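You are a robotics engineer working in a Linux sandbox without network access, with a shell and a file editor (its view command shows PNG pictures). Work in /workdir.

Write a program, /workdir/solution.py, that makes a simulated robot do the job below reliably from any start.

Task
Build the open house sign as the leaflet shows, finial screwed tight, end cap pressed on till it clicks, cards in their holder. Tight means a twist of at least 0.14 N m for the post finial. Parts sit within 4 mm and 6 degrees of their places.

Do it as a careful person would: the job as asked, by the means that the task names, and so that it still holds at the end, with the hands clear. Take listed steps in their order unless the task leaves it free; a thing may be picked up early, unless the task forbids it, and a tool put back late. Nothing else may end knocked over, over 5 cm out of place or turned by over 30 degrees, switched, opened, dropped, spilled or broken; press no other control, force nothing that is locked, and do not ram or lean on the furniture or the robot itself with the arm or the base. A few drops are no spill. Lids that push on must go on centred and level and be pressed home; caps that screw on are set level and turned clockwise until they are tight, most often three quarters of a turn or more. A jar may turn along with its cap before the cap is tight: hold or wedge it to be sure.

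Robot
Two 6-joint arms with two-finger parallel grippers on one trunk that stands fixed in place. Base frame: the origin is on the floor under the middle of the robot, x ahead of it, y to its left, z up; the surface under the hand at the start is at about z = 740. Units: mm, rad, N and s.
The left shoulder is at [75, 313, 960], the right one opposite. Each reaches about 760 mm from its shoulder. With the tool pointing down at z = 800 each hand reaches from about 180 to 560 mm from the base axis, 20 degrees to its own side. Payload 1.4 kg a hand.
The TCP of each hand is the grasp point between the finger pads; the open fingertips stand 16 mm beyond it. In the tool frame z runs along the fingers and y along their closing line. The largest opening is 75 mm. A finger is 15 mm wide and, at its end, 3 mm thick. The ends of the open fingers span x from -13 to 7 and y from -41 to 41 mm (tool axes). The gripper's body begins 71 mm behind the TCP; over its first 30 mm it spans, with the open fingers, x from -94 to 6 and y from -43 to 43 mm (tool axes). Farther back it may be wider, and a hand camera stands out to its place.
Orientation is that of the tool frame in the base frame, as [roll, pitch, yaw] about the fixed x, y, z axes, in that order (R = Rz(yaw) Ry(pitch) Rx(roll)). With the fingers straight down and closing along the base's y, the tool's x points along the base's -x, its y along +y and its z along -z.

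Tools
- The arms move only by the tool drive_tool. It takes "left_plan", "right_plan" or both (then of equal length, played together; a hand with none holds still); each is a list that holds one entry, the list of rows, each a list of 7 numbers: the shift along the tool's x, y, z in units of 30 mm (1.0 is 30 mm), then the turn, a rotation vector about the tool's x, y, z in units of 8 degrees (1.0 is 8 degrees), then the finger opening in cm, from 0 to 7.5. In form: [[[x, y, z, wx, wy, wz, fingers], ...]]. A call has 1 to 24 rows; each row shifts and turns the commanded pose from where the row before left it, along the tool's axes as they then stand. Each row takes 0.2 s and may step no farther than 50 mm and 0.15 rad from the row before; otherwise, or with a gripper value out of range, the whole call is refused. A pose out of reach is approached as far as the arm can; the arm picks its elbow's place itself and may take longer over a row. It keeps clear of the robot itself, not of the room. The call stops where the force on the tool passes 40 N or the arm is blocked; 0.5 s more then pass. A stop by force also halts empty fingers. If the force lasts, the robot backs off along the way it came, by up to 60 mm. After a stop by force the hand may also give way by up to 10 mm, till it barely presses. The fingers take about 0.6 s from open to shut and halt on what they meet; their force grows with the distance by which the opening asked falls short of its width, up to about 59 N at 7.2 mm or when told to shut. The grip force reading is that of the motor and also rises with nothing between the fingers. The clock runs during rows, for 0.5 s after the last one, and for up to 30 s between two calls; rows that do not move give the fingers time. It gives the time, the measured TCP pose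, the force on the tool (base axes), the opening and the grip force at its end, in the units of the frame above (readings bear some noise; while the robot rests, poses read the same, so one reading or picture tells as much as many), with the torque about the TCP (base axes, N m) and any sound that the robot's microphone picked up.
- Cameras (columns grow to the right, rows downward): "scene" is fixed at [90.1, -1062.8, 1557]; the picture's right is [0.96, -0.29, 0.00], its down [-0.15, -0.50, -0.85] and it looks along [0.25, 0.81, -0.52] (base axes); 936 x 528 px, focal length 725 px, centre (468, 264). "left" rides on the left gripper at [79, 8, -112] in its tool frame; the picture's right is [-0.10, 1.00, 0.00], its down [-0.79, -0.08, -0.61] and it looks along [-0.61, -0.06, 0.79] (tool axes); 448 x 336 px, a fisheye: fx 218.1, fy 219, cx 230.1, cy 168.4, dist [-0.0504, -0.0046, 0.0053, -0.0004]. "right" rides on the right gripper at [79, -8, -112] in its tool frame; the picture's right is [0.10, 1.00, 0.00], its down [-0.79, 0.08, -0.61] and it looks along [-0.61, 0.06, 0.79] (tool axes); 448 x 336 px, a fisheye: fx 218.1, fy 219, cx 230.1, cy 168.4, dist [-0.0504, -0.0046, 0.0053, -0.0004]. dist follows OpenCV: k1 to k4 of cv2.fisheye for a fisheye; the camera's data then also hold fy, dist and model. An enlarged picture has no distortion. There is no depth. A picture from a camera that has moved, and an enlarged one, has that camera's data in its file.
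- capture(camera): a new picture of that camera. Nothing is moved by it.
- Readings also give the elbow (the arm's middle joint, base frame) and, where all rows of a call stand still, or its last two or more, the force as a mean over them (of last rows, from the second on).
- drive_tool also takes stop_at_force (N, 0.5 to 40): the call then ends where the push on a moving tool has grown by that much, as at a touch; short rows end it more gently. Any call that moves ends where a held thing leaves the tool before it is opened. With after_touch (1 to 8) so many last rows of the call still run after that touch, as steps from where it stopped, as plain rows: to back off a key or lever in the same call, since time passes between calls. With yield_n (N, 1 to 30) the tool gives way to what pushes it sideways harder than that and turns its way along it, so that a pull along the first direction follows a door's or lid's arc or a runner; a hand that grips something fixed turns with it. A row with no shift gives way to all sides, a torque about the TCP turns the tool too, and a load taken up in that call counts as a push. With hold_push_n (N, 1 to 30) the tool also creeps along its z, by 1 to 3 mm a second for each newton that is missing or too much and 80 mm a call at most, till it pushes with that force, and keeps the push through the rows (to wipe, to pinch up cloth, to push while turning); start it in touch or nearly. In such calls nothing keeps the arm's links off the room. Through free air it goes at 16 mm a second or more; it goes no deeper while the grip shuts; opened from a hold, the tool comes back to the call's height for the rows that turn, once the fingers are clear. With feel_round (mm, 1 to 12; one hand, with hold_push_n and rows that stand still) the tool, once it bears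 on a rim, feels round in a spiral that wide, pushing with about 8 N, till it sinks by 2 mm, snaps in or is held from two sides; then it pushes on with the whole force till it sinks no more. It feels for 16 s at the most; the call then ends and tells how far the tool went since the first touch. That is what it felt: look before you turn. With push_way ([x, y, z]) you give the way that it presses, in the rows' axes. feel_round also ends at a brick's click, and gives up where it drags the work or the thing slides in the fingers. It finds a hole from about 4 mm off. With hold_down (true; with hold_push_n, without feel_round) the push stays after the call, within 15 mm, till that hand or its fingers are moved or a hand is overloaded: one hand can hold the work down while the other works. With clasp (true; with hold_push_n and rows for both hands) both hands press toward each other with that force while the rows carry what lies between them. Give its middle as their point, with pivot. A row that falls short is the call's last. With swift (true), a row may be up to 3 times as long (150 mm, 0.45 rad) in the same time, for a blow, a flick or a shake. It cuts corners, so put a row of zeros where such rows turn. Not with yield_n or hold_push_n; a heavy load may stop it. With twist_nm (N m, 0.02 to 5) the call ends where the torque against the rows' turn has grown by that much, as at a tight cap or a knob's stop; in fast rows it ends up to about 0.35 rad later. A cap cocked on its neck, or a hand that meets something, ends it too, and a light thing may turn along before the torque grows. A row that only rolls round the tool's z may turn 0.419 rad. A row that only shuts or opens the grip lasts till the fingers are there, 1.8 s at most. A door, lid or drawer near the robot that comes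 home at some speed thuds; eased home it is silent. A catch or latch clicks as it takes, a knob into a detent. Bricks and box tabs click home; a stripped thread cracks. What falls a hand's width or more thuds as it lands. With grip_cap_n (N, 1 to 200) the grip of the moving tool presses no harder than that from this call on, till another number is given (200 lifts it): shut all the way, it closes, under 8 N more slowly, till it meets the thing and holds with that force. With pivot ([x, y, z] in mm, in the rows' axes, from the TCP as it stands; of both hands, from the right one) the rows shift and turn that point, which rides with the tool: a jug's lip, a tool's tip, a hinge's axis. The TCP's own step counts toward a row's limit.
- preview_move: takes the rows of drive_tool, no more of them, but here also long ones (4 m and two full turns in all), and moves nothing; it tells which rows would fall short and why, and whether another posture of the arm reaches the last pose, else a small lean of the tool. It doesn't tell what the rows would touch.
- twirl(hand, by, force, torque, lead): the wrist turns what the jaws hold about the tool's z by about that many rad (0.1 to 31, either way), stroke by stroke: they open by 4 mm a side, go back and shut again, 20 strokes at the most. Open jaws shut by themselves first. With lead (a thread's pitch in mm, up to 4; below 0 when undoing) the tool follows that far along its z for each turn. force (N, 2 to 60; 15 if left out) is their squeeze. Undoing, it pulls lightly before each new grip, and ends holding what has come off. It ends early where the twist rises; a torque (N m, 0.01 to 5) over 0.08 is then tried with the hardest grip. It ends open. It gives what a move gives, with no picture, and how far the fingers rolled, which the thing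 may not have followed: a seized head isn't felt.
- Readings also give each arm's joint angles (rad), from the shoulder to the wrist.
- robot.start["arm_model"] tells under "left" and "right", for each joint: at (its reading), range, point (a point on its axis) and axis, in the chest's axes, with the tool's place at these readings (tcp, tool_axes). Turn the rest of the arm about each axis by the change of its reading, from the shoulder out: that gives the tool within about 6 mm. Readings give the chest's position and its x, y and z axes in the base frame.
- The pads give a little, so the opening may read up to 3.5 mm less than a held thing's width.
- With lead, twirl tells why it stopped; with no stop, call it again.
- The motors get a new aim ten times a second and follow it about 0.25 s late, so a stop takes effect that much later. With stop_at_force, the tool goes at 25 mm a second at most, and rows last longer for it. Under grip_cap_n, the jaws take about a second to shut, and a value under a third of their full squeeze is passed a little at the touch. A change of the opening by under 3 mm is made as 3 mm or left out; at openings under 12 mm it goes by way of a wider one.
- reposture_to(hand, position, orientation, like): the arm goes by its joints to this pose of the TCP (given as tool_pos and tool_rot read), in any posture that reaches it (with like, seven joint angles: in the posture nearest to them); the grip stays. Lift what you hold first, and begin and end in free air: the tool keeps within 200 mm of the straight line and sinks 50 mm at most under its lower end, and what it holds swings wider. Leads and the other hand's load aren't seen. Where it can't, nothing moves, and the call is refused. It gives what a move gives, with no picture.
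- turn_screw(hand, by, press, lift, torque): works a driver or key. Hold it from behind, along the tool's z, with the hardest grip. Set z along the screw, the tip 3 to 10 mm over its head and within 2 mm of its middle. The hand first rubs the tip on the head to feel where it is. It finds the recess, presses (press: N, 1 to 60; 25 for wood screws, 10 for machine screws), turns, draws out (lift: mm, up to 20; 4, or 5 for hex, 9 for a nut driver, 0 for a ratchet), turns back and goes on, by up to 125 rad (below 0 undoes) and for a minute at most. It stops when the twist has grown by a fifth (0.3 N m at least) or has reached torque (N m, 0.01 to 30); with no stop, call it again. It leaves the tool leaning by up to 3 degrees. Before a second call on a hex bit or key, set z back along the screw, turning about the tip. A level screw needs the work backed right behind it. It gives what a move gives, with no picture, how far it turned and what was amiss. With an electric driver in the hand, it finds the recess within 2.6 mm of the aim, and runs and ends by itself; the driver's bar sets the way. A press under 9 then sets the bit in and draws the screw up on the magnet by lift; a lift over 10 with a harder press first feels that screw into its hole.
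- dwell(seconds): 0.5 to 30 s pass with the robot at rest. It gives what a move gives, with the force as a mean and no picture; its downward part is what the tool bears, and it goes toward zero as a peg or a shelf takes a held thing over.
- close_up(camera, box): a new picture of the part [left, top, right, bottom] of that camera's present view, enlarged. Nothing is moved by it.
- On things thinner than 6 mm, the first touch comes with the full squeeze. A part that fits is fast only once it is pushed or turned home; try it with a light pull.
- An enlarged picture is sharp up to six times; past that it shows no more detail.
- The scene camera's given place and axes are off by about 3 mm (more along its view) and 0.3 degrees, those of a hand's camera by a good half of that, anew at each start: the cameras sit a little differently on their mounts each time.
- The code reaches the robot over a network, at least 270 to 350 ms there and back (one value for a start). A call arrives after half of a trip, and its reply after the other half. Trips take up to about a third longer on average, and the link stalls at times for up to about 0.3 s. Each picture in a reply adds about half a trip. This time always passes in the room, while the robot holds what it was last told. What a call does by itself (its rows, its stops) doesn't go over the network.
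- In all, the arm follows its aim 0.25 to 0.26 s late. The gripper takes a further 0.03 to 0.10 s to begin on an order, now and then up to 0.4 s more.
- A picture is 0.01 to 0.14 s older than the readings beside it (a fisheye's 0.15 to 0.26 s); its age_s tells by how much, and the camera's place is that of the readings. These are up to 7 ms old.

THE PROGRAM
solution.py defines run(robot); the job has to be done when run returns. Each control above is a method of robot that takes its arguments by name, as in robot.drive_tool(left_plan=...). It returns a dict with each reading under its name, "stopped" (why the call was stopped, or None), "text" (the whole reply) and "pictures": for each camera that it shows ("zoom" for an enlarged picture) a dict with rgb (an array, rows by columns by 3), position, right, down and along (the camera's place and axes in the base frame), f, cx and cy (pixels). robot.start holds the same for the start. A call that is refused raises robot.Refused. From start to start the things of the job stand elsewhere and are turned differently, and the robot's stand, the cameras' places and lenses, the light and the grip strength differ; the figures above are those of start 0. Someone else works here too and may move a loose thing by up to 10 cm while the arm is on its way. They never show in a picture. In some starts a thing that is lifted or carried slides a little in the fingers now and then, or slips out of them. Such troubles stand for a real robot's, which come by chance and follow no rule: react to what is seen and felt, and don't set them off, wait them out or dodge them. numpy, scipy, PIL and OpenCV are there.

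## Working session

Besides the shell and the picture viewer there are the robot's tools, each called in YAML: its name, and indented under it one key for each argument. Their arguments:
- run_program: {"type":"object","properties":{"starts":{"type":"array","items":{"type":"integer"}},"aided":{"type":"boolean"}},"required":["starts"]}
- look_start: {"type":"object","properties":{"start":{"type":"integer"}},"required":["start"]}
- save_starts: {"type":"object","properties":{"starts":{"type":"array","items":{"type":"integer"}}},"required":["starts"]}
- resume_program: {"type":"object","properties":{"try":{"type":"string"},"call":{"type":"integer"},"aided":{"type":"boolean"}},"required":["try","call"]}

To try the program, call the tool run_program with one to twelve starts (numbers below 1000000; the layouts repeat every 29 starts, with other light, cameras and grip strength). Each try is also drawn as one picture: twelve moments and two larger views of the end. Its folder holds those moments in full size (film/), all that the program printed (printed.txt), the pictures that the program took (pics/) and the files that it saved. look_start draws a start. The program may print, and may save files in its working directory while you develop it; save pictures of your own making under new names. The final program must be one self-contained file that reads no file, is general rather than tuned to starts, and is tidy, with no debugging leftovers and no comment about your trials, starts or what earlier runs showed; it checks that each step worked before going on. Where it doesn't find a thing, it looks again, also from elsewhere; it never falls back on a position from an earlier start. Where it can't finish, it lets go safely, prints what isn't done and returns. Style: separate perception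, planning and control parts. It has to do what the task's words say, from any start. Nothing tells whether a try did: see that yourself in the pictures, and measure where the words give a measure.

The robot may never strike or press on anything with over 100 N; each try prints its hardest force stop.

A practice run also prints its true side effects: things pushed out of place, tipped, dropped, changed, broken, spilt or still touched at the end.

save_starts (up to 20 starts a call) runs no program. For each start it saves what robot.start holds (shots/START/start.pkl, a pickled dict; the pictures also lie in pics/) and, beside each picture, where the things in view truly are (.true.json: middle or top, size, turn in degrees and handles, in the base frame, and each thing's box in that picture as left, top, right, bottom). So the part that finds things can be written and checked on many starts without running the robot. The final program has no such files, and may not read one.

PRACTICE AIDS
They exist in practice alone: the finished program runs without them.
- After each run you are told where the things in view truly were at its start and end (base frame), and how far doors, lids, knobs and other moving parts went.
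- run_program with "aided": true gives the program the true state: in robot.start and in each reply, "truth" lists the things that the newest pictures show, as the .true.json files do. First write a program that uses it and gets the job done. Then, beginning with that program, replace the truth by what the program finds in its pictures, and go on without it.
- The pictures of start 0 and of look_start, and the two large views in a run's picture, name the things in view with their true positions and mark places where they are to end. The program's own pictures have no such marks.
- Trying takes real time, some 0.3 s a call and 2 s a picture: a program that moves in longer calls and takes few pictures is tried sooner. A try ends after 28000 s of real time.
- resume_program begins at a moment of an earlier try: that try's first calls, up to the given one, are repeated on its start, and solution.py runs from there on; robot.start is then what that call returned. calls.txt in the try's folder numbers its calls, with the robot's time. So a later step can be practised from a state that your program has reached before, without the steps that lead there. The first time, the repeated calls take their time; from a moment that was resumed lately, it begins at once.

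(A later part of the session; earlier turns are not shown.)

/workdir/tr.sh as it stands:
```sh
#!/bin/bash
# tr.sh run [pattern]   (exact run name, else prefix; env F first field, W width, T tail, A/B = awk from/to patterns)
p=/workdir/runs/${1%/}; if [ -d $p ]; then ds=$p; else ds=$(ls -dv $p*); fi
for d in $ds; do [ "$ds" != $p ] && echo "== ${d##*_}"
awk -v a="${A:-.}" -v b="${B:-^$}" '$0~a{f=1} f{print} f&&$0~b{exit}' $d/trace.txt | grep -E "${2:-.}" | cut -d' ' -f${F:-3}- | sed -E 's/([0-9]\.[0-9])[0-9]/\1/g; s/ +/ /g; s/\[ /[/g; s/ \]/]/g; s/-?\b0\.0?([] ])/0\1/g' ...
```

run_program:
  starts: [276,286,280,289,293,282,283,279,270,274,272,288]
  aided: true

```text
start 276: the program ran to its end; ended at 1937 s after 1140 calls; force stops 0; side effects: none; picture: runs/060_start276/film.png
truly, at the start (base frame, mm): sign post middle [281.0, 187.0, 754.0], turned -95.0 degrees; sign arm middle [340.0, -146.0, 754.0], turned -95.0 degrees; brass locking peg middle [406.0, 198.0, 760.0], turned -159.0 degrees; hanging sign panel middle [598.0, 309.0, 806.0], turned -110.0 degrees; rider strip middle [567.0, 348.0, 764.0], turned -110.0 degrees; card holder middle [421.0, -337.0, 754.0], turned -170.0 degrees; sales card pack middle [356.0, 435.0, 765.0], turned -31.0 degrees; arm end cap middle [513.0, -216.0, 749.0], turned -72.0 degrees; post finial middle [582.0, -268.0, 755.0], turned 122.0 degrees; sign parts rack middle [558.0, 323.0, 749.0], turned -110.0 degrees; sign base middle [470.0, 25.0, 768.0], turned -90.0 degrees
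truly, at the end (base frame, mm): sign post middle [496.0, 109.0, 858.0], turned 90.0 degrees; sign arm middle [495.0, 22.0, 908.0], turned 90.0 degrees; brass locking peg middle [496.0, 132.0, 919.0], turned -58.0 degrees; hanging sign panel middle [494.0, 7.0, 863.0], turned -90.0 degrees; rider strip middle [494.0, 4.0, 929.0], turned -91.0 degrees; card holder middle [431.0, 85.0, 771.0], turned -90.0 degrees; sales card pack middle [431.0, 84.0, 786.0], turned -90.0 degrees; arm end cap middle [493.0, -103.0, 904.0], turned 176.0 degrees; post finial middle [496.0, 108.0, 973.0], turned 165.0 degrees

start 286: the program ran to its end; ended at 2358 s after 1341 calls; force stops 0; side effects: none; picture: runs/060_start286/film.png
truly, at the start (base frame, mm): sign post middle [273.0, -102.0, 754.0], turned -84.0 degrees; sign arm middle [325.0, -310.0, 754.0], turned -90.0 degrees; brass locking peg middle [610.0, -55.0, 760.0], turned -86.0 degrees; hanging sign panel middle [483.0, 138.0, 806.0], turned -69.0 degrees; rider strip middle [434.0, 147.0, 764.0], turned -69.0 degrees; card holder middle [484.0, -397.0, 754.0], turned 105.0 degrees; sales card pack middle [617.0, 75.0, 765.0], turned -138.0 degrees; arm end cap middle [379.0, -499.0, 749.0], turned 33.0 degrees; post finial middle [344.0, -126.0, 755.0], turned -103.0 degrees; sign parts rack middle [444.0, 123.0, 749.0], turned -69.0 degrees; sign base middle [470.0, -175.0, 768.0], turned -90.0 degrees
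truly, at the end (base frame, mm): sign post middle [485.0, -95.0, 858.0], turned -90.0 degrees; sign arm middle [483.0, -183.0, 907.0], turned 90.0 degrees; brass locking peg middle [486.0, -74.0, 919.0], turned -21.0 degrees; hanging sign panel middle [483.0, -198.0, 863.0], turned -92.0 degrees; rider strip middle [483.0, -201.0, 929.0], turned -91.0 degrees; card holder middle [421.0, -119.0, 771.0], turned 90.0 degrees; sales card pack middle [421.0, -119.0, 786.0], turned 90.0 degrees; arm end cap middle [481.0, -308.0, 903.0], turned 2.0 degrees; post finial middle [485.0, -96.0, 973.0], turned 163.0 degrees
truly, parts that move: back door lever turns from 0 (shut) to 40 (open) degrees: -0 at the start, -0 to -0 on the way, -0 at the end
At the peg: the fingers shut to 0 mm on the peg.
At the peg: the holder isn't where it should lie.
At the base: the sign isn't where it was.
At the base: the sign isn't where it was.

start 280: the program ran to its end; ended at 2108 s after 1165 calls; force stops 0; side effects: none; picture: runs/060_start280/film.png
truly, at the start (base frame, mm): sign post middle [361.0, 27.0, 754.0], turned -90.0 degrees; sign arm middle [378.0, -223.0, 754.0], turned -86.0 degrees; brass locking peg middle [625.0, 23.0, 760.0], turned 174.0 degrees; hanging sign panel middle [536.0, 116.0, 806.0], turned -94.0 degrees; rider strip middle [496.0, 144.0, 764.0], turned -94.0 degrees; card holder middle [545.0, -406.0, 754.0], turned -9.0 degrees; sales card pack middle [683.0, -59.0, 765.0], turned -50.0 degrees; arm end cap middle [599.0, -487.0, 749.0], turned 51.0 degrees; post finial middle [313.0, -276.0, 755.0], turned 157.0 degrees; sign base middle [520.0, -175.0, 768.0], turned -90.0 degrees; sign parts rack middle [494.0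, 118.0, 749.0], turned -94.0 degrees
truly, at the end (base frame, mm): sign post middle [519.0, -97.0, 858.0], turned -102.0 degrees; sign arm middle [499.0, -183.0, 907.0], turned 78.0 degrees; brass locking peg middle [523.0, -76.0, 919.0], turned 88.0 degrees; hanging sign panel middle [495.0, -198.0, 863.0], turned -102.0 degrees; rider strip middle [495.0, -198.0, 929.0], turned -103.0 degrees; card holder middle [452.0, -107.0, 771.0], turned 78.0 degrees; sales card pack middle [453.0, -107.0, 786.0], turned -102.0 degrees; arm end cap middle [471.0, -304.0, 903.0], turned -13.0 degrees; post finial middle [518.0, -98.0, 973.0], turned 101.0 degrees
truly, parts that move: back door lever turns from 0 (shut) to 40 (open) degrees: -0 at the start, -0 to -0 on the way, -0 at the end

start 289: the program ran to its end; ended at 1664 s after 955 calls; force stops 0; side effects: none; picture: runs/060_start289/film.png
truly, at the start (base frame, mm): sign post middle [322.0, 52.0, 754.0], turned -69.0 degrees; sign arm middle [286.0, -236.0, 754.0], turned -75.0 degrees; brass locking peg middle [311.0, 280.0, 760.0], turned -112.0 degrees; hanging sign panel middle [499.0, 180.0, 806.0], turned -91.0 degrees; rider strip middle [457.0, 207.0, 764.0], turned -91.0 degrees; card holder middle [374.0, -465.0, 754.0], turned 0.0 degrees; sales card pack middle [564.0, 328.0, 765.0], turned 18.0 degrees; arm end cap middle [483.0, -305.0, 749.0], turned 142.0 degrees; post finial middle [391.0, -329.0, 755.0], turned -149.0 degrees; sign parts rack middle [457.0, 181.0, 749.0], turned -91.0 degrees; sign base middle [470.0, -75.0, 768.0], turned -90.0 degrees
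truly, at the end (base frame, mm): sign post middle [496.0, 8.0, 858.0], turned -90.0 degrees; sign arm middle [496.0, -80.0, 907.0], turned 90.0 degrees; brass locking peg middle [496.0, 30.0, 919.0], turned 123.0 degrees; hanging sign panel middle [495.0, -96.0, 863.0], turned -90.0 degrees; rider strip middle [496.0, -96.0, 929.0], turned -90.0 degrees; card holder middle [432.0, -15.0, 771.0], turned 90.0 degrees; sales card pack middle [431.0, -15.0, 786.0], turned -90.0 degrees; arm end cap middle [496.0, -205.0, 903.0], turned -1.0 degrees; post finial middle [496.0, 7.0, 974.0], turned -79.0 degrees

start 293: the program ran to its end; ended at 2129 s after 1182 calls; force stops 0; side effects: none; picture: runs/060_start293/film.png
truly, at the start (base frame, mm): sign post middle [308.0, 115.0, 754.0], turned -76.0 degrees; sign arm middle [335.0, -188.0, 754.0], turned -94.0 degrees; brass locking peg middle [498.0, 385.0, 760.0], turned 124.0 degrees; hanging sign panel middle [496.0, 221.0, 806.0], turned -78.0 degrees; rider strip middle [450.0, 238.0, 764.0], turned -78.0 degrees; card holder middle [267.0, -99.0, 754.0], turned -95.0 degrees; sales card pack middle [651.0, 265.0, 765.0], turned 27.0 degrees; arm end cap middle [572.0, -108.0, 749.0], turned -145.0 degrees; post finial middle [535.0, -233.0, 755.0], turned -61.0 degrees; sign base middle [470.0, -25.0, 768.0], turned -90.0 degrees; sign parts rack middle [455.0, 212.0, 749.0], turned -78.0 degrees
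truly, at the end (base frame, mm): sign post middle [495.0, 59.0, 858.0], turned 90.0 degrees; sign arm middle [494.0, -27.0, 908.0], turned 93.0 degrees; brass locking peg middle [496.0, 82.0, 919.0], turned 171.0 degrees; hanging sign panel middle [494.0, -39.0, 863.0], turned -91.0 degrees; rider strip middle [494.0, -43.0, 929.0], turned -90.0 degrees; card holder middle [432.0, 35.0, 771.0], turned -90.0 degrees; sales card pack middle [433.0, 34.0, 786.0], turned -90.0 degrees; arm end cap middle [493.0, -152.0, 904.0], turned -4.0 degrees; post finial middle [495.0, 57.0, 973.0], turned 162.0 degrees
At the arm: the arm isn't where it should lie.

start 282: the program ran to its end; ended at 2250 s after 1240 calls; force stops 0; side effects: none; picture: runs/060_start282/film.png
truly, at the start (base frame, mm): sign post middle [474.0, 27.0, 754.0], turned -135.0 degrees; sign arm middle [294.0, -162.0, 754.0], turned -146.0 degrees; brass locking peg middle [567.0, 133.0, 760.0], turned -2.0 degrees; hanging sign panel middle [681.0, 0.0, 806.0], turned -162.0 degrees; rider strip middle [693.0, 48.0, 764.0], turned -162.0 degrees; card holder middle [235.0, -340.0, 754.0], turned -165.0 degrees; sales card pack middle [404.0, 29.0, 765.0], turned 25.0 degrees; arm end cap middle [630.0, -352.0, 749.0], turned 51.0 degrees; post finial middle [369.0, -388.0, 755.0], turned -161.0 degrees; sign base middle [491.0, -173.0, 768.0], turned -135.0 degrees; sign parts rack middle [668.0, 40.0, 749.0], turned -162.0 degrees; sign leaflet middle [498.0, -584.0, 873.0], turned -133.0 degrees
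truly, at the end (base frame, mm): sign post middle [509.0, -105.0, 858.0], turned -114.0 degrees; sign arm middle [475.0, -184.0, 908.0], turned 67.0 degrees; brass locking peg middle [519.0, -83.0, 919.0], turned 101.0 degrees; hanging sign panel middle [470.0, -197.0, 863.0], turned -114.0 degrees; rider strip middle [468.0, -198.0, 929.0], turned -113.0 degrees; card holder middle [441.0, -102.0, 771.0], turned -114.0 degrees; sales card pack middle [441.0, -103.0, 786.0], turned -114.0 degrees; arm end cap middle [425.0, -299.0, 904.0], turned -23.0 degrees; post finial middle [509.0, -106.0, 973.0], turned -115.0 degrees; sign leaflet middle [498.0, -585.0, 873.0], turned -134.0 degrees
At the holder: the holder has slid in the hand.

start 283: the program ran to its end; ended at 2265 s after 1272 calls; force stops 0; side effects: none; picture: runs/060_start283/film.png
truly, at the start (base frame, mm): sign post middle [477.0, 88.0, 754.0], turned -130.0 degrees; sign arm middle [281.0, -163.0, 754.0], turned -146.0 degrees; brass locking peg middle [609.0, 44.0, 760.0], turned 34.0 degrees; hanging sign panel middle [709.0, -62.0, 806.0], turned -139.0 degrees; rider strip middle [701.0, -13.0, 764.0], turned -139.0 degrees; card holder middle [569.0, -272.0, 754.0], turned -129.0 degrees; sales card pack middle [536.0, 51.0, 765.0], turned -109.0 degrees; arm end cap middle [214.0, -135.0, 749.0], turned -48.0 degrees; post finial middle [340.0, -2.0, 755.0], turned 70.0 degrees; sign base middle [491.0, -173.0, 768.0], turned -135.0 degrees
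truly, at the end (base frame, mm): sign post middle [503.0, -106.0, 858.0], turned -112.0 degrees; sign arm middle [469.0, -186.0, 908.0], turned 67.0 degrees; brass locking peg middle [512.0, -86.0, 919.0], turned -79.0 degrees; hanging sign panel middle [464.0, -198.0, 863.0], turned -113.0 degrees; rider strip middle [463.0, -202.0, 929.0], turned -113.0 degrees; card holder middle [435.0, -104.0, 771.0], turned -113.0 degrees; sales card pack middle [435.0, -104.0, 786.0], turned -113.0 degrees; arm end cap middle [421.0, -301.0, 904.0], turned -73.0 degrees; post finial middle [503.0, -107.0, 973.0], turned 107.0 degrees

start 279: the program ran to its end; ended at 1869 s after 1041 calls; force stops 0; side effects: none; picture: runs/060_start279/film.png
truly, at the start (base frame, mm): sign post middle [393.0, -63.0, 754.0], turned -136.0 degrees; sign arm middle [234.0, -149.0, 754.0], turned -139.0 degrees; brass locking peg middle [417.0, 98.0, 760.0], turned -94.0 degrees; hanging sign panel middle [645.0, 20.0, 806.0], turned -168.0 degrees; rider strip middle [662.0, 66.0, 764.0], turned -168.0 degrees; card holder middle [264.0, -388.0, 754.0], turned -142.0 degrees; sales card pack middle [686.0, -103.0, 765.0], turned 36.0 degrees; arm end cap middle [254.0, -297.0, 749.0], turned 135.0 degrees; post finial middle [448.0, -322.0, 755.0], turned 1.0 degrees; sign base middle [421.0, -173.0, 768.0], turned -135.0 degrees; sign leaflet middle [447.0, -536.0, 873.0], turned -138.0 degrees; sign parts rack middle [636.0, 61.0, 749.0], turned -168.0 degrees
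truly, at the end (base frame, mm): sign post middle [456.0, -114.0, 858.0], turned -119.0 degrees; sign arm middle [413.0, -190.0, 908.0], turned 61.0 degrees; brass locking peg middle [466.0, -95.0, 919.0], turned 117.0 degrees; hanging sign panel middle [404.0, -204.0, 863.0], turned -119.0 degrees; rider strip middle [404.0, -206.0, 929.0], turned -120.0 degrees; card holder middle [387.0, -105.0, 771.0], turned -119.0 degrees; sales card pack middle [387.0, -105.0, 786.0], turned 62.0 degrees; arm end cap middle [351.0, -298.0, 904.0], turned -28.0 degrees; post finial middle [455.0, -115.0, 973.0], turned 151.0 degrees; sign leaflet middle [447.0, -536.0, 873.0], turned -138.0 degrees

start 270: the program ran to its end; ended at 2465 s after 1427 calls; force stops 0; side effects: none; picture: runs/060_start270/film.png
truly, at the start (base frame, mm): sign post middle [387.0, 138.0, 754.0], turned -96.0 degrees; sign arm middle [393.0, -191.0, 754.0], turned -81.0 degrees; brass locking peg middle [451.0, -114.0, 760.0], turned -161.0 degrees; hanging sign panel middle [616.0, 225.0, 806.0], turned -89.0 degrees; rider strip middle [573.0, 250.0, 764.0], turned -89.0 degrees; card holder middle [697.0, 48.0, 754.0], turned -122.0 degrees; sales card pack middle [468.0, 87.0, 765.0], turned 73.0 degrees; arm end cap middle [680.0, -139.0, 749.0], turned 170.0 degrees; post finial middle [476.0, -239.0, 755.0], turned -162.0 degrees; sign parts rack middle [574.0, 224.0, 749.0], turned -89.0 degrees; sign base middle [570.0, -25.0, 768.0], turned -90.0 degrees
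truly, at the end (base frame, mm): sign post middle [582.0, 57.0, 858.0], turned 85.0 degrees; sign arm middle [575.0, -31.0, 907.0], turned 85.0 degrees; brass locking peg middle [584.0, 79.0, 919.0], turned 97.0 degrees; hanging sign panel middle [573.0, -47.0, 863.0], turned -96.0 degrees; rider strip middle [573.0, -48.0, 929.0], turned -95.0 degrees; card holder middle [517.0, 39.0, 771.0], turned 85.0 degrees; sales card pack middle [518.0, 39.0, 786.0], turned 85.0 degrees; arm end cap middle [564.0, -155.0, 903.0], turned -7.0 degrees; post finial middle [582.0, 56.0, 973.0], turned -119.0 degrees

start 274: the program ran to its end; ended at 2197 s after 1220 calls; force stops 0; side effects: none; picture: runs/060_start274/film.png
truly, at the start (base frame, mm): sign post middle [325.0, -69.0, 754.0], turned -100.0 degrees; sign arm middle [390.0, -427.0, 754.0], turned -89.0 degrees; brass locking peg middle [386.0, -174.0, 760.0], turned 23.0 degrees; hanging sign panel middle [544.0, 104.0, 806.0], turned -73.0 degrees; rider strip middle [496.0, 116.0, 764.0], turned -73.0 degrees; card holder middle [661.0, -282.0, 754.0], turned 116.0 degrees; sales card pack middle [696.0, 20.0, 765.0], turned 43.0 degrees; arm end cap middle [525.0, -394.0, 749.0], turned -81.0 degrees; post finial middle [286.0, -324.0, 755.0], turned -150.0 degrees; sign base middle [520.0, -225.0, 768.0], turned -90.0 degrees; sign parts rack middle [504.0, 91.0, 749.0], turned -73.0 degrees
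truly, at the end (base frame, mm): sign post middle [508.0, -138.0, 858.0], turned -91.0 degrees; sign arm middle [505.0, -224.0, 908.0], turned 89.0 degrees; brass locking peg middle [508.0, -116.0, 919.0], turned 10.0 degrees; hanging sign panel middle [505.0, -238.0, 863.0], turned -91.0 degrees; rider strip middle [504.0, -242.0, 929.0], turned -92.0 degrees; card holder middle [444.0, -160.0, 771.0], turned 89.0 degrees; sales card pack middle [444.0, -159.0, 786.0], turned -92.0 degrees; arm end cap middle [501.0, -349.0, 904.0], turned 179.0 degrees; post finial middle [508.0, -139.0, 973.0], turned -167.0 degrees
truly, parts that move: back door lever turns from 0 (shut) to 40 (open) degrees: -0 at the start, -0 to -0 on the way, -0 at the end
At the arm: the arm doesn't go home.

start 272: the program ran to its end; ended at 1945 s after 1068 calls; force stops 0; side effects: none; picture: runs/060_start272/film.png
truly, at the start (base frame, mm): sign post middle [315.0, 91.0, 754.0], turned -82.0 degrees; sign arm middle [407.0, -109.0, 754.0], turned -99.0 degrees; brass locking peg middle [618.0, 272.0, 760.0], turned 75.0 degrees; hanging sign panel middle [550.0, 301.0, 806.0], turned -83.0 degrees; rider strip middle [506.0, 322.0, 764.0], turned -83.0 degrees; card holder middle [617.0, -326.0, 754.0], turned 92.0 degrees; sales card pack middle [542.0, 207.0, 765.0], turned -178.0 degrees; arm end cap middle [536.0, -415.0, 749.0], turned 96.0 degrees; post finial middle [619.0, -187.0, 755.0], turned -1.0 degrees; sign parts rack middle [509.0, 296.0, 749.0], turned -83.0 degrees; sign base middle [520.0, 25.0, 768.0], turned -90.0 degrees
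truly, at the end (base frame, mm): sign post middle [546.0, 109.0, 858.0], turned 90.0 degrees; sign arm middle [545.0, 23.0, 908.0], turned 93.0 degrees; brass locking peg middle [547.0, 132.0, 919.0], turned -80.0 degrees; hanging sign panel middle [544.0, 9.0, 863.0], turned -90.0 degrees; rider strip middle [545.0, 7.0, 929.0], turned -91.0 degrees; card holder middle [481.0, 85.0, 771.0], turned -90.0 degrees; sales card pack middle [481.0, 84.0, 786.0], turned 90.0 degrees; arm end cap middle [544.0, -102.0, 904.0], turned -1.0 degrees; post finial middle [546.0, 107.0, 973.0], turned -137.0 degrees

start 288: the program ran to its end; ended at 2078 s after 1205 calls; force stops 0; side effects: none; picture: runs/060_start288/film.png
truly, at the start (base frame, mm): sign post middle [276.0, -91.0, 754.0], turned -91.0 degrees; sign arm middle [358.0, -242.0, 754.0], turned -90.0 degrees; brass locking peg middle [523.0, -335.0, 760.0], turned -155.0 degrees; hanging sign panel middle [515.0, 76.0, 806.0], turned -94.0 degrees; rider strip middle [475.0, 105.0, 764.0], turned -94.0 degrees; card holder middle [499.0, -433.0, 754.0], turned -66.0 degrees; sales card pack middle [693.0, 28.0, 765.0], turned 93.0 degrees; arm end cap middle [423.0, -515.0, 749.0], turned -163.0 degrees; post finial middle [357.0, -565.0, 755.0], turned -103.0 degrees; sign parts rack middle [473.0, 79.0, 749.0], turned -94.0 degrees
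truly, at the end (base frame, mm): sign post middle [523.0, -99.0, 858.0], turned -104.0 degrees; sign arm middle [502.0, -182.0, 908.0], turned 76.0 degrees; brass locking peg middle [529.0, -76.0, 919.0], turned -138.0 degrees; hanging sign panel middle [499.0, -196.0, 863.0], turned -104.0 degrees; rider strip middle [498.0, -198.0, 929.0], turned -104.0 degrees; card holder middle [455.0, -107.0, 771.0], turned -104.0 degrees; sales card pack middle [456.0, -107.0, 786.0], turned 76.0 degrees; arm end cap middle [471.0, -304.0, 904.0], turned 165.0 degrees; post finial middle [523.0, -100.0, 973.0], turned 118.0 degrees
At the arm: the arm isn't where it should lie.
At the arm: the arm has turned too far in the hand.
```

```bash
cd /workdir; ls -d runs/059* runs/060* runs/061* 2>/dev/null | tr '\n' ' '; echo; W=200 ./tr.sh 060 "END|TROUBLE|WHERE"; diff -rq src old/src_059
```

```text
runs/060_start270 runs/060_start272 runs/060_start274 runs/060_start276 runs/060_start279 runs/060_start280 runs/060_start282 runs/060_start283 runs/060_start286 runs/060_start288 runs/060_start289 runs/060_start293 
== start270
END undone [] true po+0.5 ar+3.3 pa+0.9 ri+0.6z929
== start272
END undone [] true po+1.0 ar+1.0 pa-1.2 ri-0.5z929
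== start274
TROUBLE the arm doesn't go home
WHERE install make_move place seat push_home
END undone [] true po+0.5 ar+1.0 pa-1.2 ri+1.5z929
== start276
END undone [] true po+1.0 ar+2.0 pa-0.2 ri+1.5z929
== start279
END undone [] true po+0.2 ar+2.3 pa+1.4 ri+1.9z929
== start280
END undone [] true po+1.0 ar+3.3 pa+0.3 ri-1.0z929
== start282
TROUBLE the holder has slid in the hand
WHERE install make_move set_down look_at_held check_held
END undone [] true po+1.0 ar+1.0 pa-1.3 ri-0.9z929
== start283
END undone [] true po+1.3 ar+1.9 pa-2.2 ri+0.6z929
== start286
TROUBLE the fingers shut to 0 mm on the peg
WHERE install make_move take close_on
TROUBLE the holder isn't where it should lie
WHERE install make_move sidestep stage make_move take come_up check_lying
TROUBLE the sign isn't where it was
WHERE slide_back slide_base check_sign
TROUBLE the sign isn't where it was
WHERE slide_back slide_base check_sign
END undone [] true po+1.0 ar+3.0 pa-0.2 ri+1.5z929
== start288
TROUBLE the arm isn't where it should lie
WHERE install make_move take come_up check_lying
TROUBLE the arm has turned too far in the hand
WHERE install make_move place
END undone [] true po+1.3 ar+0.6 pa-0.9 ri-0.0z929
== start289
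END undone [] true po+1.0 ar+3.0 pa+0.8 ri-0.5z929
== start293
TROUBLE the arm isn't where it should lie
WHERE install make_move take come_up check_lying
END undone [] true po+1.0 ar+1.0 pa-3.2 ri-0.5z929
```

```bash
cd /workdir && for d in runs/060_*; do echo -n "${d##*_} "; grep "SIGN.*panel" $d/trace.txt | tail -1 | cut -d' ' -f4- | tr -d "'{}\n"; grep " turn " $d/trace.txt | tail -1 | cut -d' ' -f3- | cut -c1-60; done; A="PLACED rider" W=140 ./tr.sh 060_start293 "SIGN|height" | cut -c1-100; cat final.py
```

```text
start270 arm: 3.7/2.3, panel: 1.3/0.4, cap: -0.1/0.2, rider: -0.0/0.6 true po+0.5 ar+3.3 pa+0.9 ri+0.6z929turn 27 0.0 3 nd): the torque grew by the amount  
start272 arm: 0.2/2.8, panel: -0.4/0.2, cap: -0.0/0.2, rider: -0.0/1.2 true po+1.0 ar+1.0 pa-1.2 ri-0.5z929turn 25 13.33 3 nd): the torque grew by the amount  
start274 arm: 1.6/2.4, panel: -0.6/0.4, cap: -0.0/0.1, rider: -0.2/0.9 true po+0.5 ar+1.0 pa-1.2 ri+1.5z929turn 25 13.33 3 and): the torque grew by the amount 
start276 arm: 1.5/2.5, panel: 1.1/0.3, cap: 0.1/0.2, rider: -0.4/0.7 true po+1.0 ar+2.0 pa-0.2 ri+1.5z929turn 26 13.33 3 nd): the torque grew by the amount  
start279 arm: 2.2/2.2, panel: 1.7/0.1, cap: 0.1/0.1, rider: -0.2/1.7 true po+0.2 ar+2.3 pa+1.4 ri+1.9z929turn 27 13.33 3 nd): the torque grew by the amount  
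start280 arm: 3.0/2.7, panel: 1.3/0.4, cap: -0.1/0.0, rider: 0.1/1.7 true po+1.0 ar+3.3 pa+0.3 ri-1.0z929turn 26 20.0 3 and): the torque grew by the amount 
start282 arm: 0.5/2.1, panel: 0.2/0.5, cap: -0.1/0.3, rider: -0.1/0.4 true po+1.0 ar+1.0 pa-1.3 ri-0.9z929turn 25 6.67 3 nd): the torque grew by the amount  
start283 arm: 2.0/2.1, panel: -0.7/0.3, cap: -0.0/0.3, rider: -0.2/1.1 true po+1.3 ar+1.9 pa-2.2 ri+0.6z929turn 27 13.33 3 nd): the torque grew by the amount  
start286 arm: 2.2/3.4, panel: 1.1/0.2, cap: -0.1/0.1, rider: -0.2/1.8 true po+1.0 ar+3.0 pa-0.2 ri+1.5z929turn 24 6.88 3 nd): the torque grew by the amount  
start288 arm: 1.3/2.4, panel: -1.3/0.6, cap: -0.1/0.1, rider: -0.0/1.5 true po+1.3 ar+0.6 pa-0.9 ri-0.0z929turn 26 0.0 3 nd): the torque grew by the amount  
start289 arm: 3.6/2.2, panel: 1.0/0.7, cap: 0.1/0.1, rider: -0.1/1.1 true po+1.0 ar+3.0 pa+0.8 ri-0.5z929turn 22 20.0 3 and): the torque grew by the amount 
start293 arm: 0.8/2.6, panel: -2.5/0.3, cap: -0.0/0.4, rider: -0.3/0.9 true po+1.0 ar+1.0 pa-3.2 ri-0.5z929turn 28 6.67 3 nd): the torque grew by the amount  
SIGN {'arm': '0.7/3.0', 'panel': '3.0/0.2', 'rider': '0.0/1.7'} true po+1.0 ar+0 pa+2.8 ri-0.5z929
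SIGN {'panel': '-1.3/0.6'} true po+1.0 ar+0 pa-2.2 ri-0.5z929
SIGN {'finial': '6.2/0.2'} true po+1.0 ar+0 pa-2.2 ri-0.5z929
SIGN {'peg': '-0.1/0.3', 'finial': '6.2/0.2'} true po+1.0 ar+0 pa-2.2 ri-0.5z929
SIGN {'arm': '0.4/2.8', 'panel': '-2.2/1.0', 'rider': '-0.0/1.7'} true po+1.0 ar+0 pa-2.2 ri-0.5z929
height 6.2 ['0.0', '-1.6', '-0.1'] true po+1.0 ar+0 pa-2.2 ri-0.5z929 LEAN [3. 1. 11.] 858.0
height 6.2 ['-0.0', '-1.5', '-0.2'] true po+1.0 ar+0 pa-2.2 ri-0.5z929 LEAN [3. 1. 11.] 858.0
height 6.0 ['-0.1', '-1.5', '-0.1'] true po+1.0 ar+0 pa-2.2 ri-0.5z929 LEAN [3. 1. 11.] 858.0
height 6.2 ['0.2', '-1.6', '-0.1'] true po+1.0 ar+0 pa-2.2 ri-0.5z929 LEAN [3. 1. 11.] 858.0
height 5.3 ['0.3', '-1.6', '-0.2'] true po+1.0 ar+0 pa-2.2 ri-0.5z929 LEAN [3. -1. 10.] 858.0
height 4.5 ['0.5', '-1.7', '-0.2'] true po+1.0 ar+1.0 pa-2.2 ri-1.5z929 LEAN [3. -2. 10.] 858.0
height 3.8 ['0.7', '-1.6', '-0.2'] true po+1.0 ar+1.0 pa-2.2 ri-0.5z929 LEAN [3. -2. 9.] 858.0
height 3.0 ['0.8', '-1.5', '-0.2'] true po+1.0 ar+1.0 pa-2.2 ri-0.5z929 LEAN [3. -2. 8.] 858.0
height 2.3 ['0.8', '-2.1', '-0.2'] true po+1.0 ar+1.0 pa-2.2 ri-0.5z929 LEAN [3. -1. 7.] 858.0
height 1.5 ['1.0', '-2.2', '-0.2'] true po+1.0 ar+1.0 pa-3.2 ri-0.5z929 LEAN [3. -2. 7.] 858.0
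height 0.6 ['1.1', '-2.3', '-0.5'] true po+1.0 ar+1.0 pa-3.2 ri-0.5z929 LEAN [3. -1. 6.] 858.0
height 0.4 ['0.9', '-2.5', '-0.4'] true po+1.0 ar+1.0 pa-3.2 ri-0.5z929 LEAN [2. -1. 5.] 858.0
height 0.3 ['0.8', '-2.4', '-0.2'] true po+1.0 ar+1.0 pa-3.2 ri-0.5z929 LEAN [2. 0 5.] 858.0
SIGN {'peg': '-0.1/0.7', 'finial': '0.2/0.2'} true po+1.0 ar+1.0 pa-3.2 ri-0.5z929
SIGN {'arm': '0.9/3.0', 'panel': '-2.4/1.2', 'rider': '-0.3/1.2'} true po+1.0 ar+1.0 pa-3.2 ri-0.5z9
SIGN {'holder': '-0.1/0.7'} true po+1.0 ar+1.0 pa-3.2 ri-0.5z929
SIGN {'cards': '0.3/1.4'} true po+1.0 ar+1.0 pa-3.2 ri-0.5z929
SIGN {'post': '0.3/0.8', 'peg': '-0.3/0.1', 'finial': '0.3/0.1'} true po+1.0 ar+1.0 pa-3.2 ri-0.5z92
SIGN {'holder': '-0.1/0.2', 'cards': '0.4/1.2'} true po+1.0 ar+1.0 pa-3.2 ri-0.5z929
SIGN {'arm': '0.8/2.6', 'panel': '-2.5/0.3', 'cap': '-0.0/0.4', 'rider': '-0.3/0.9'} true po+1.0 ar+
"""Builds the final solution.py from src/, without the development lines."""
import glob,re,ast,sys
s=''.join(open(f).read().rstrip('\n')+'\n\n\n' for f in sorted(glob.glob('/workdir/src/*.py'))).rstrip('\n')+'\n'
s=''.join(l for l in s.splitlines(True) if not re.search(r'^\s*(trace|trace_fit|checkpoint)\(|: trace\(|DEV\.',l))
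ast.parse(s)
assert not re.search(r'trace|checkpoint|truth|DEV',s)
open(sys.argv[1] if len(sys.argv)>1 else '/workdir/solution.py','w').write(s)
print(len(s.splitlines()),'lines; longest',max(map(len,s.splitlines())))
```

```bash
cd /workdir && A="PLACED peg" B="MOVE panel" F=1 W=170 H=60 ./tr.sh 060_start286 "slide|TROUBLE|base|UNSURE"; sed -n 1,40p src/00_head.py
```

```text
410 1436s fit#169 base+++ n1150 f72 w62 moved 0.7mm 0.2deg
414 1444s fit#171 base+++ n393 f66 w50 moved 0.5mm 0.3deg
419 1448s fit#172 base+++ n386 f63 w53 moved 2.9mm 0.4deg
423 1456s fit#173 base+++ n272 f63 w21 moved 5.7mm 1.5deg
423 1456s slide [41.8 101.8 -1.0] [47.5 101.9 -6.7 3.2 -1.3 0.8] [-8.9, -11.6, 6.9] [0.1, -0.3, -0.1] 27.4 off 7mm 2deg
425 1461s fit#174 base+++ n269 f40 w15 moved 13.5mm 3.9deg
425 1461s slide [44.9 95.4 0] [50.5 95.5 -16.3 7.0 -3.2 2.2] [-9.0, -16.0, 14.9] [-0.3, -0.4, -0.1] 27.8 off 17mm 3deg
427 1467s fit#175 base+++ n271 f11 w5 moved 7.5mm 2.5deg
427 1467s TROUBLE the sign isn't where it was
427 1467s WHERE slide_back slide_base check_sign
437 1482s fit#176 base+++ n430 f16 w6 moved 26.3mm 8.5deg
439 1485s fit#177 base n344 f8 w4 moved 8.3mm 0.7deg
441 1490s fit#178 base n171 f74 w45 moved 0.0mm 0.0deg
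441 1490s FIND base 0 0.6 off 5mm 0deg
441 1490s fit#179 base+++ n0 f0 w0 moved 0.0mm 0.0deg
441 1490s fit#180 base+++ n223 f64 w49 moved 0.3mm 0.1deg
453 1503s UNSURE 0 []
459 1512s fit#189 base+++ n389 f69 w51 moved 1.6mm 0.2deg
464 1516s fit#190 base+++ n383 f67 w52 moved 1.1mm 0.3deg
468 1525s fit#191 base+++ n261 f53 w17 moved 3.5mm 1.9deg
468 1525s slide [74.2 75.8 16.8] [77.5 75.2 -7.2 3.4 -1.5 17.6] [-10.0, -11.3, 6.4] [0.0, -0.5, -0.3] 27.4 off 6mm 1deg
470 1533s fit#192 base+++ n262 f28 w9 moved 4.3mm 2.0deg
470 1533s slide [68.0 74.4 14.5] [71.3 73.8 -16.3 7. -3.1 14.3] [-10.9, -12.8, 13.1] [-0.5, -0.4, -0.4] 27.8 off 17mm 1deg
472 1539s fit#193 base+++ n265 f21 w5 moved 11.1mm 0.6deg
472 1539s TROUBLE the sign isn't where it was
472 1539s WHERE slide_back slide_base check_sign
482 1556s fit#194 base+++ n438 f69 w57 moved 35.2mm 0.3deg
482 1556s fit#195 base+++ n0 f0 w0 moved 0.0mm 0.0deg
482 1556s fit#196 base+++ n226 f65 w50 moved 0.1mm 0.0deg
494 1568s UNSURE 0 []
499 1578s fit#205 base+++ n556 f62 w69 moved 4.2mm 0.4deg
504 1581s fit#206 base+++ n594 f57 w71 moved 0.6mm 0.0deg
508 1590s fit#207 base+++ n262 f75 w37 moved 6.4mm 0.5deg
508 1590s slide [66.0 75.3 11.3] [59.9 73.6 -4.1 1.7 -0.2 10.3] [1.5, -12.1, 0.5] [0.3, 0.0, 0] 27.8 off 5mm 0deg
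510 1597s fit#208 base+++ n263 f76 w39 moved 0.2mm 0.1deg
510 1597s slide [53.7 50.5 9.8] [47.7 48.9 -3.2 1.7 -0.8 8.3] [-0.9, -10.0, 0.6] [-0.0, -0.1, -0.2] 27.8 off 4mm 0deg
512 1603s fit#209 base+++ n266 f74 w30 moved 2.0mm 0.7deg
512 1603s slide [35.8 28.8 6.5] [30.8 29.0 -3.8 1.9 -1.6 4.5] [-0.6, -12.0, 1.3] [0.3, -0.1, -0.1] 27.8 off 3mm 0deg
514 1610s fit#210 base+++ n271 f71 w22 moved 3.0mm 1.2deg
514 1610s slide [14.4 7.6 2.1] [9.9 10.7 -6.6 2.2 -2.4 0] [-1.7, -11.1, 0.1] [-0.1, -0.0, -0.2] 27.8 off 2mm 0deg
516 1616s fit#211 base+++ n270 f70 w21 moved 1.4mm 0.5deg
516 1616s slide [6.5 0.9 0.4] [3.1 4.8 -6.2 2.0 -3.0 -1.7] [-2.4, -10.9, 1.4] [0.0, 0.1, -0.2] 27.8 off 4mm 0deg
518 1622s fit#212 base+++ n272 f70 w20 moved 0.1mm 0.1deg
518 1622s slide [2.9 -2.6 0] [-0.3 1.2 -5.7 1.6 -3.4 -2.2] [-10.1, -4.3, 1.7] [0.0, 0.0, -0.3] 27.8 off 5mm 0deg
527 1638s fit#213 base+++ n472 f68 w59 moved 9.7mm 0.1deg
527 1638s fit#214 base+++ n6 f56 w27 moved 0.4mm 0.0deg
527 1638s fit#215 base+++ n238 f69 w54 moved 0.1mm 0.1deg
539 1650s UNSURE 0 []
545 1658s fit#224 base+++ n746 f77 w54 moved 0.3mm 0.2deg
"""Builds the open house sign: post, arm, peg, panel, end cap, rider, finial, holder, cards.

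The file has five parts: geometry, models, perception, planning and control, followed by the
steps of the job. Lengths are in mm, angles in rad, forces in N; poses are 4 x 4 matrices.
"""
import contextlib
import copy
import functools
import itertools
import re
from dataclasses import dataclass, replace

import cv2
import numpy as np
from scipy import ndimage
from scipy.sparse.csgraph import dijkstra
from scipy.spatial import ConvexHull
from scipy.spatial.transform import Rotation

# ======================================================================================
# Geometry
# ======================================================================================

X, Y, Z = np.eye(3)
DEG = np.pi / 180


def unit(v):
    v = np.asarray(v, float)
    return v / np.maximum(np.linalg.norm(v, axis=-1, keepdims=True), 1e-12)


def norm(v):
    return np.linalg.norm(v, axis=-1)


def dot(a, b):
    return (a * b).sum(-1)
```

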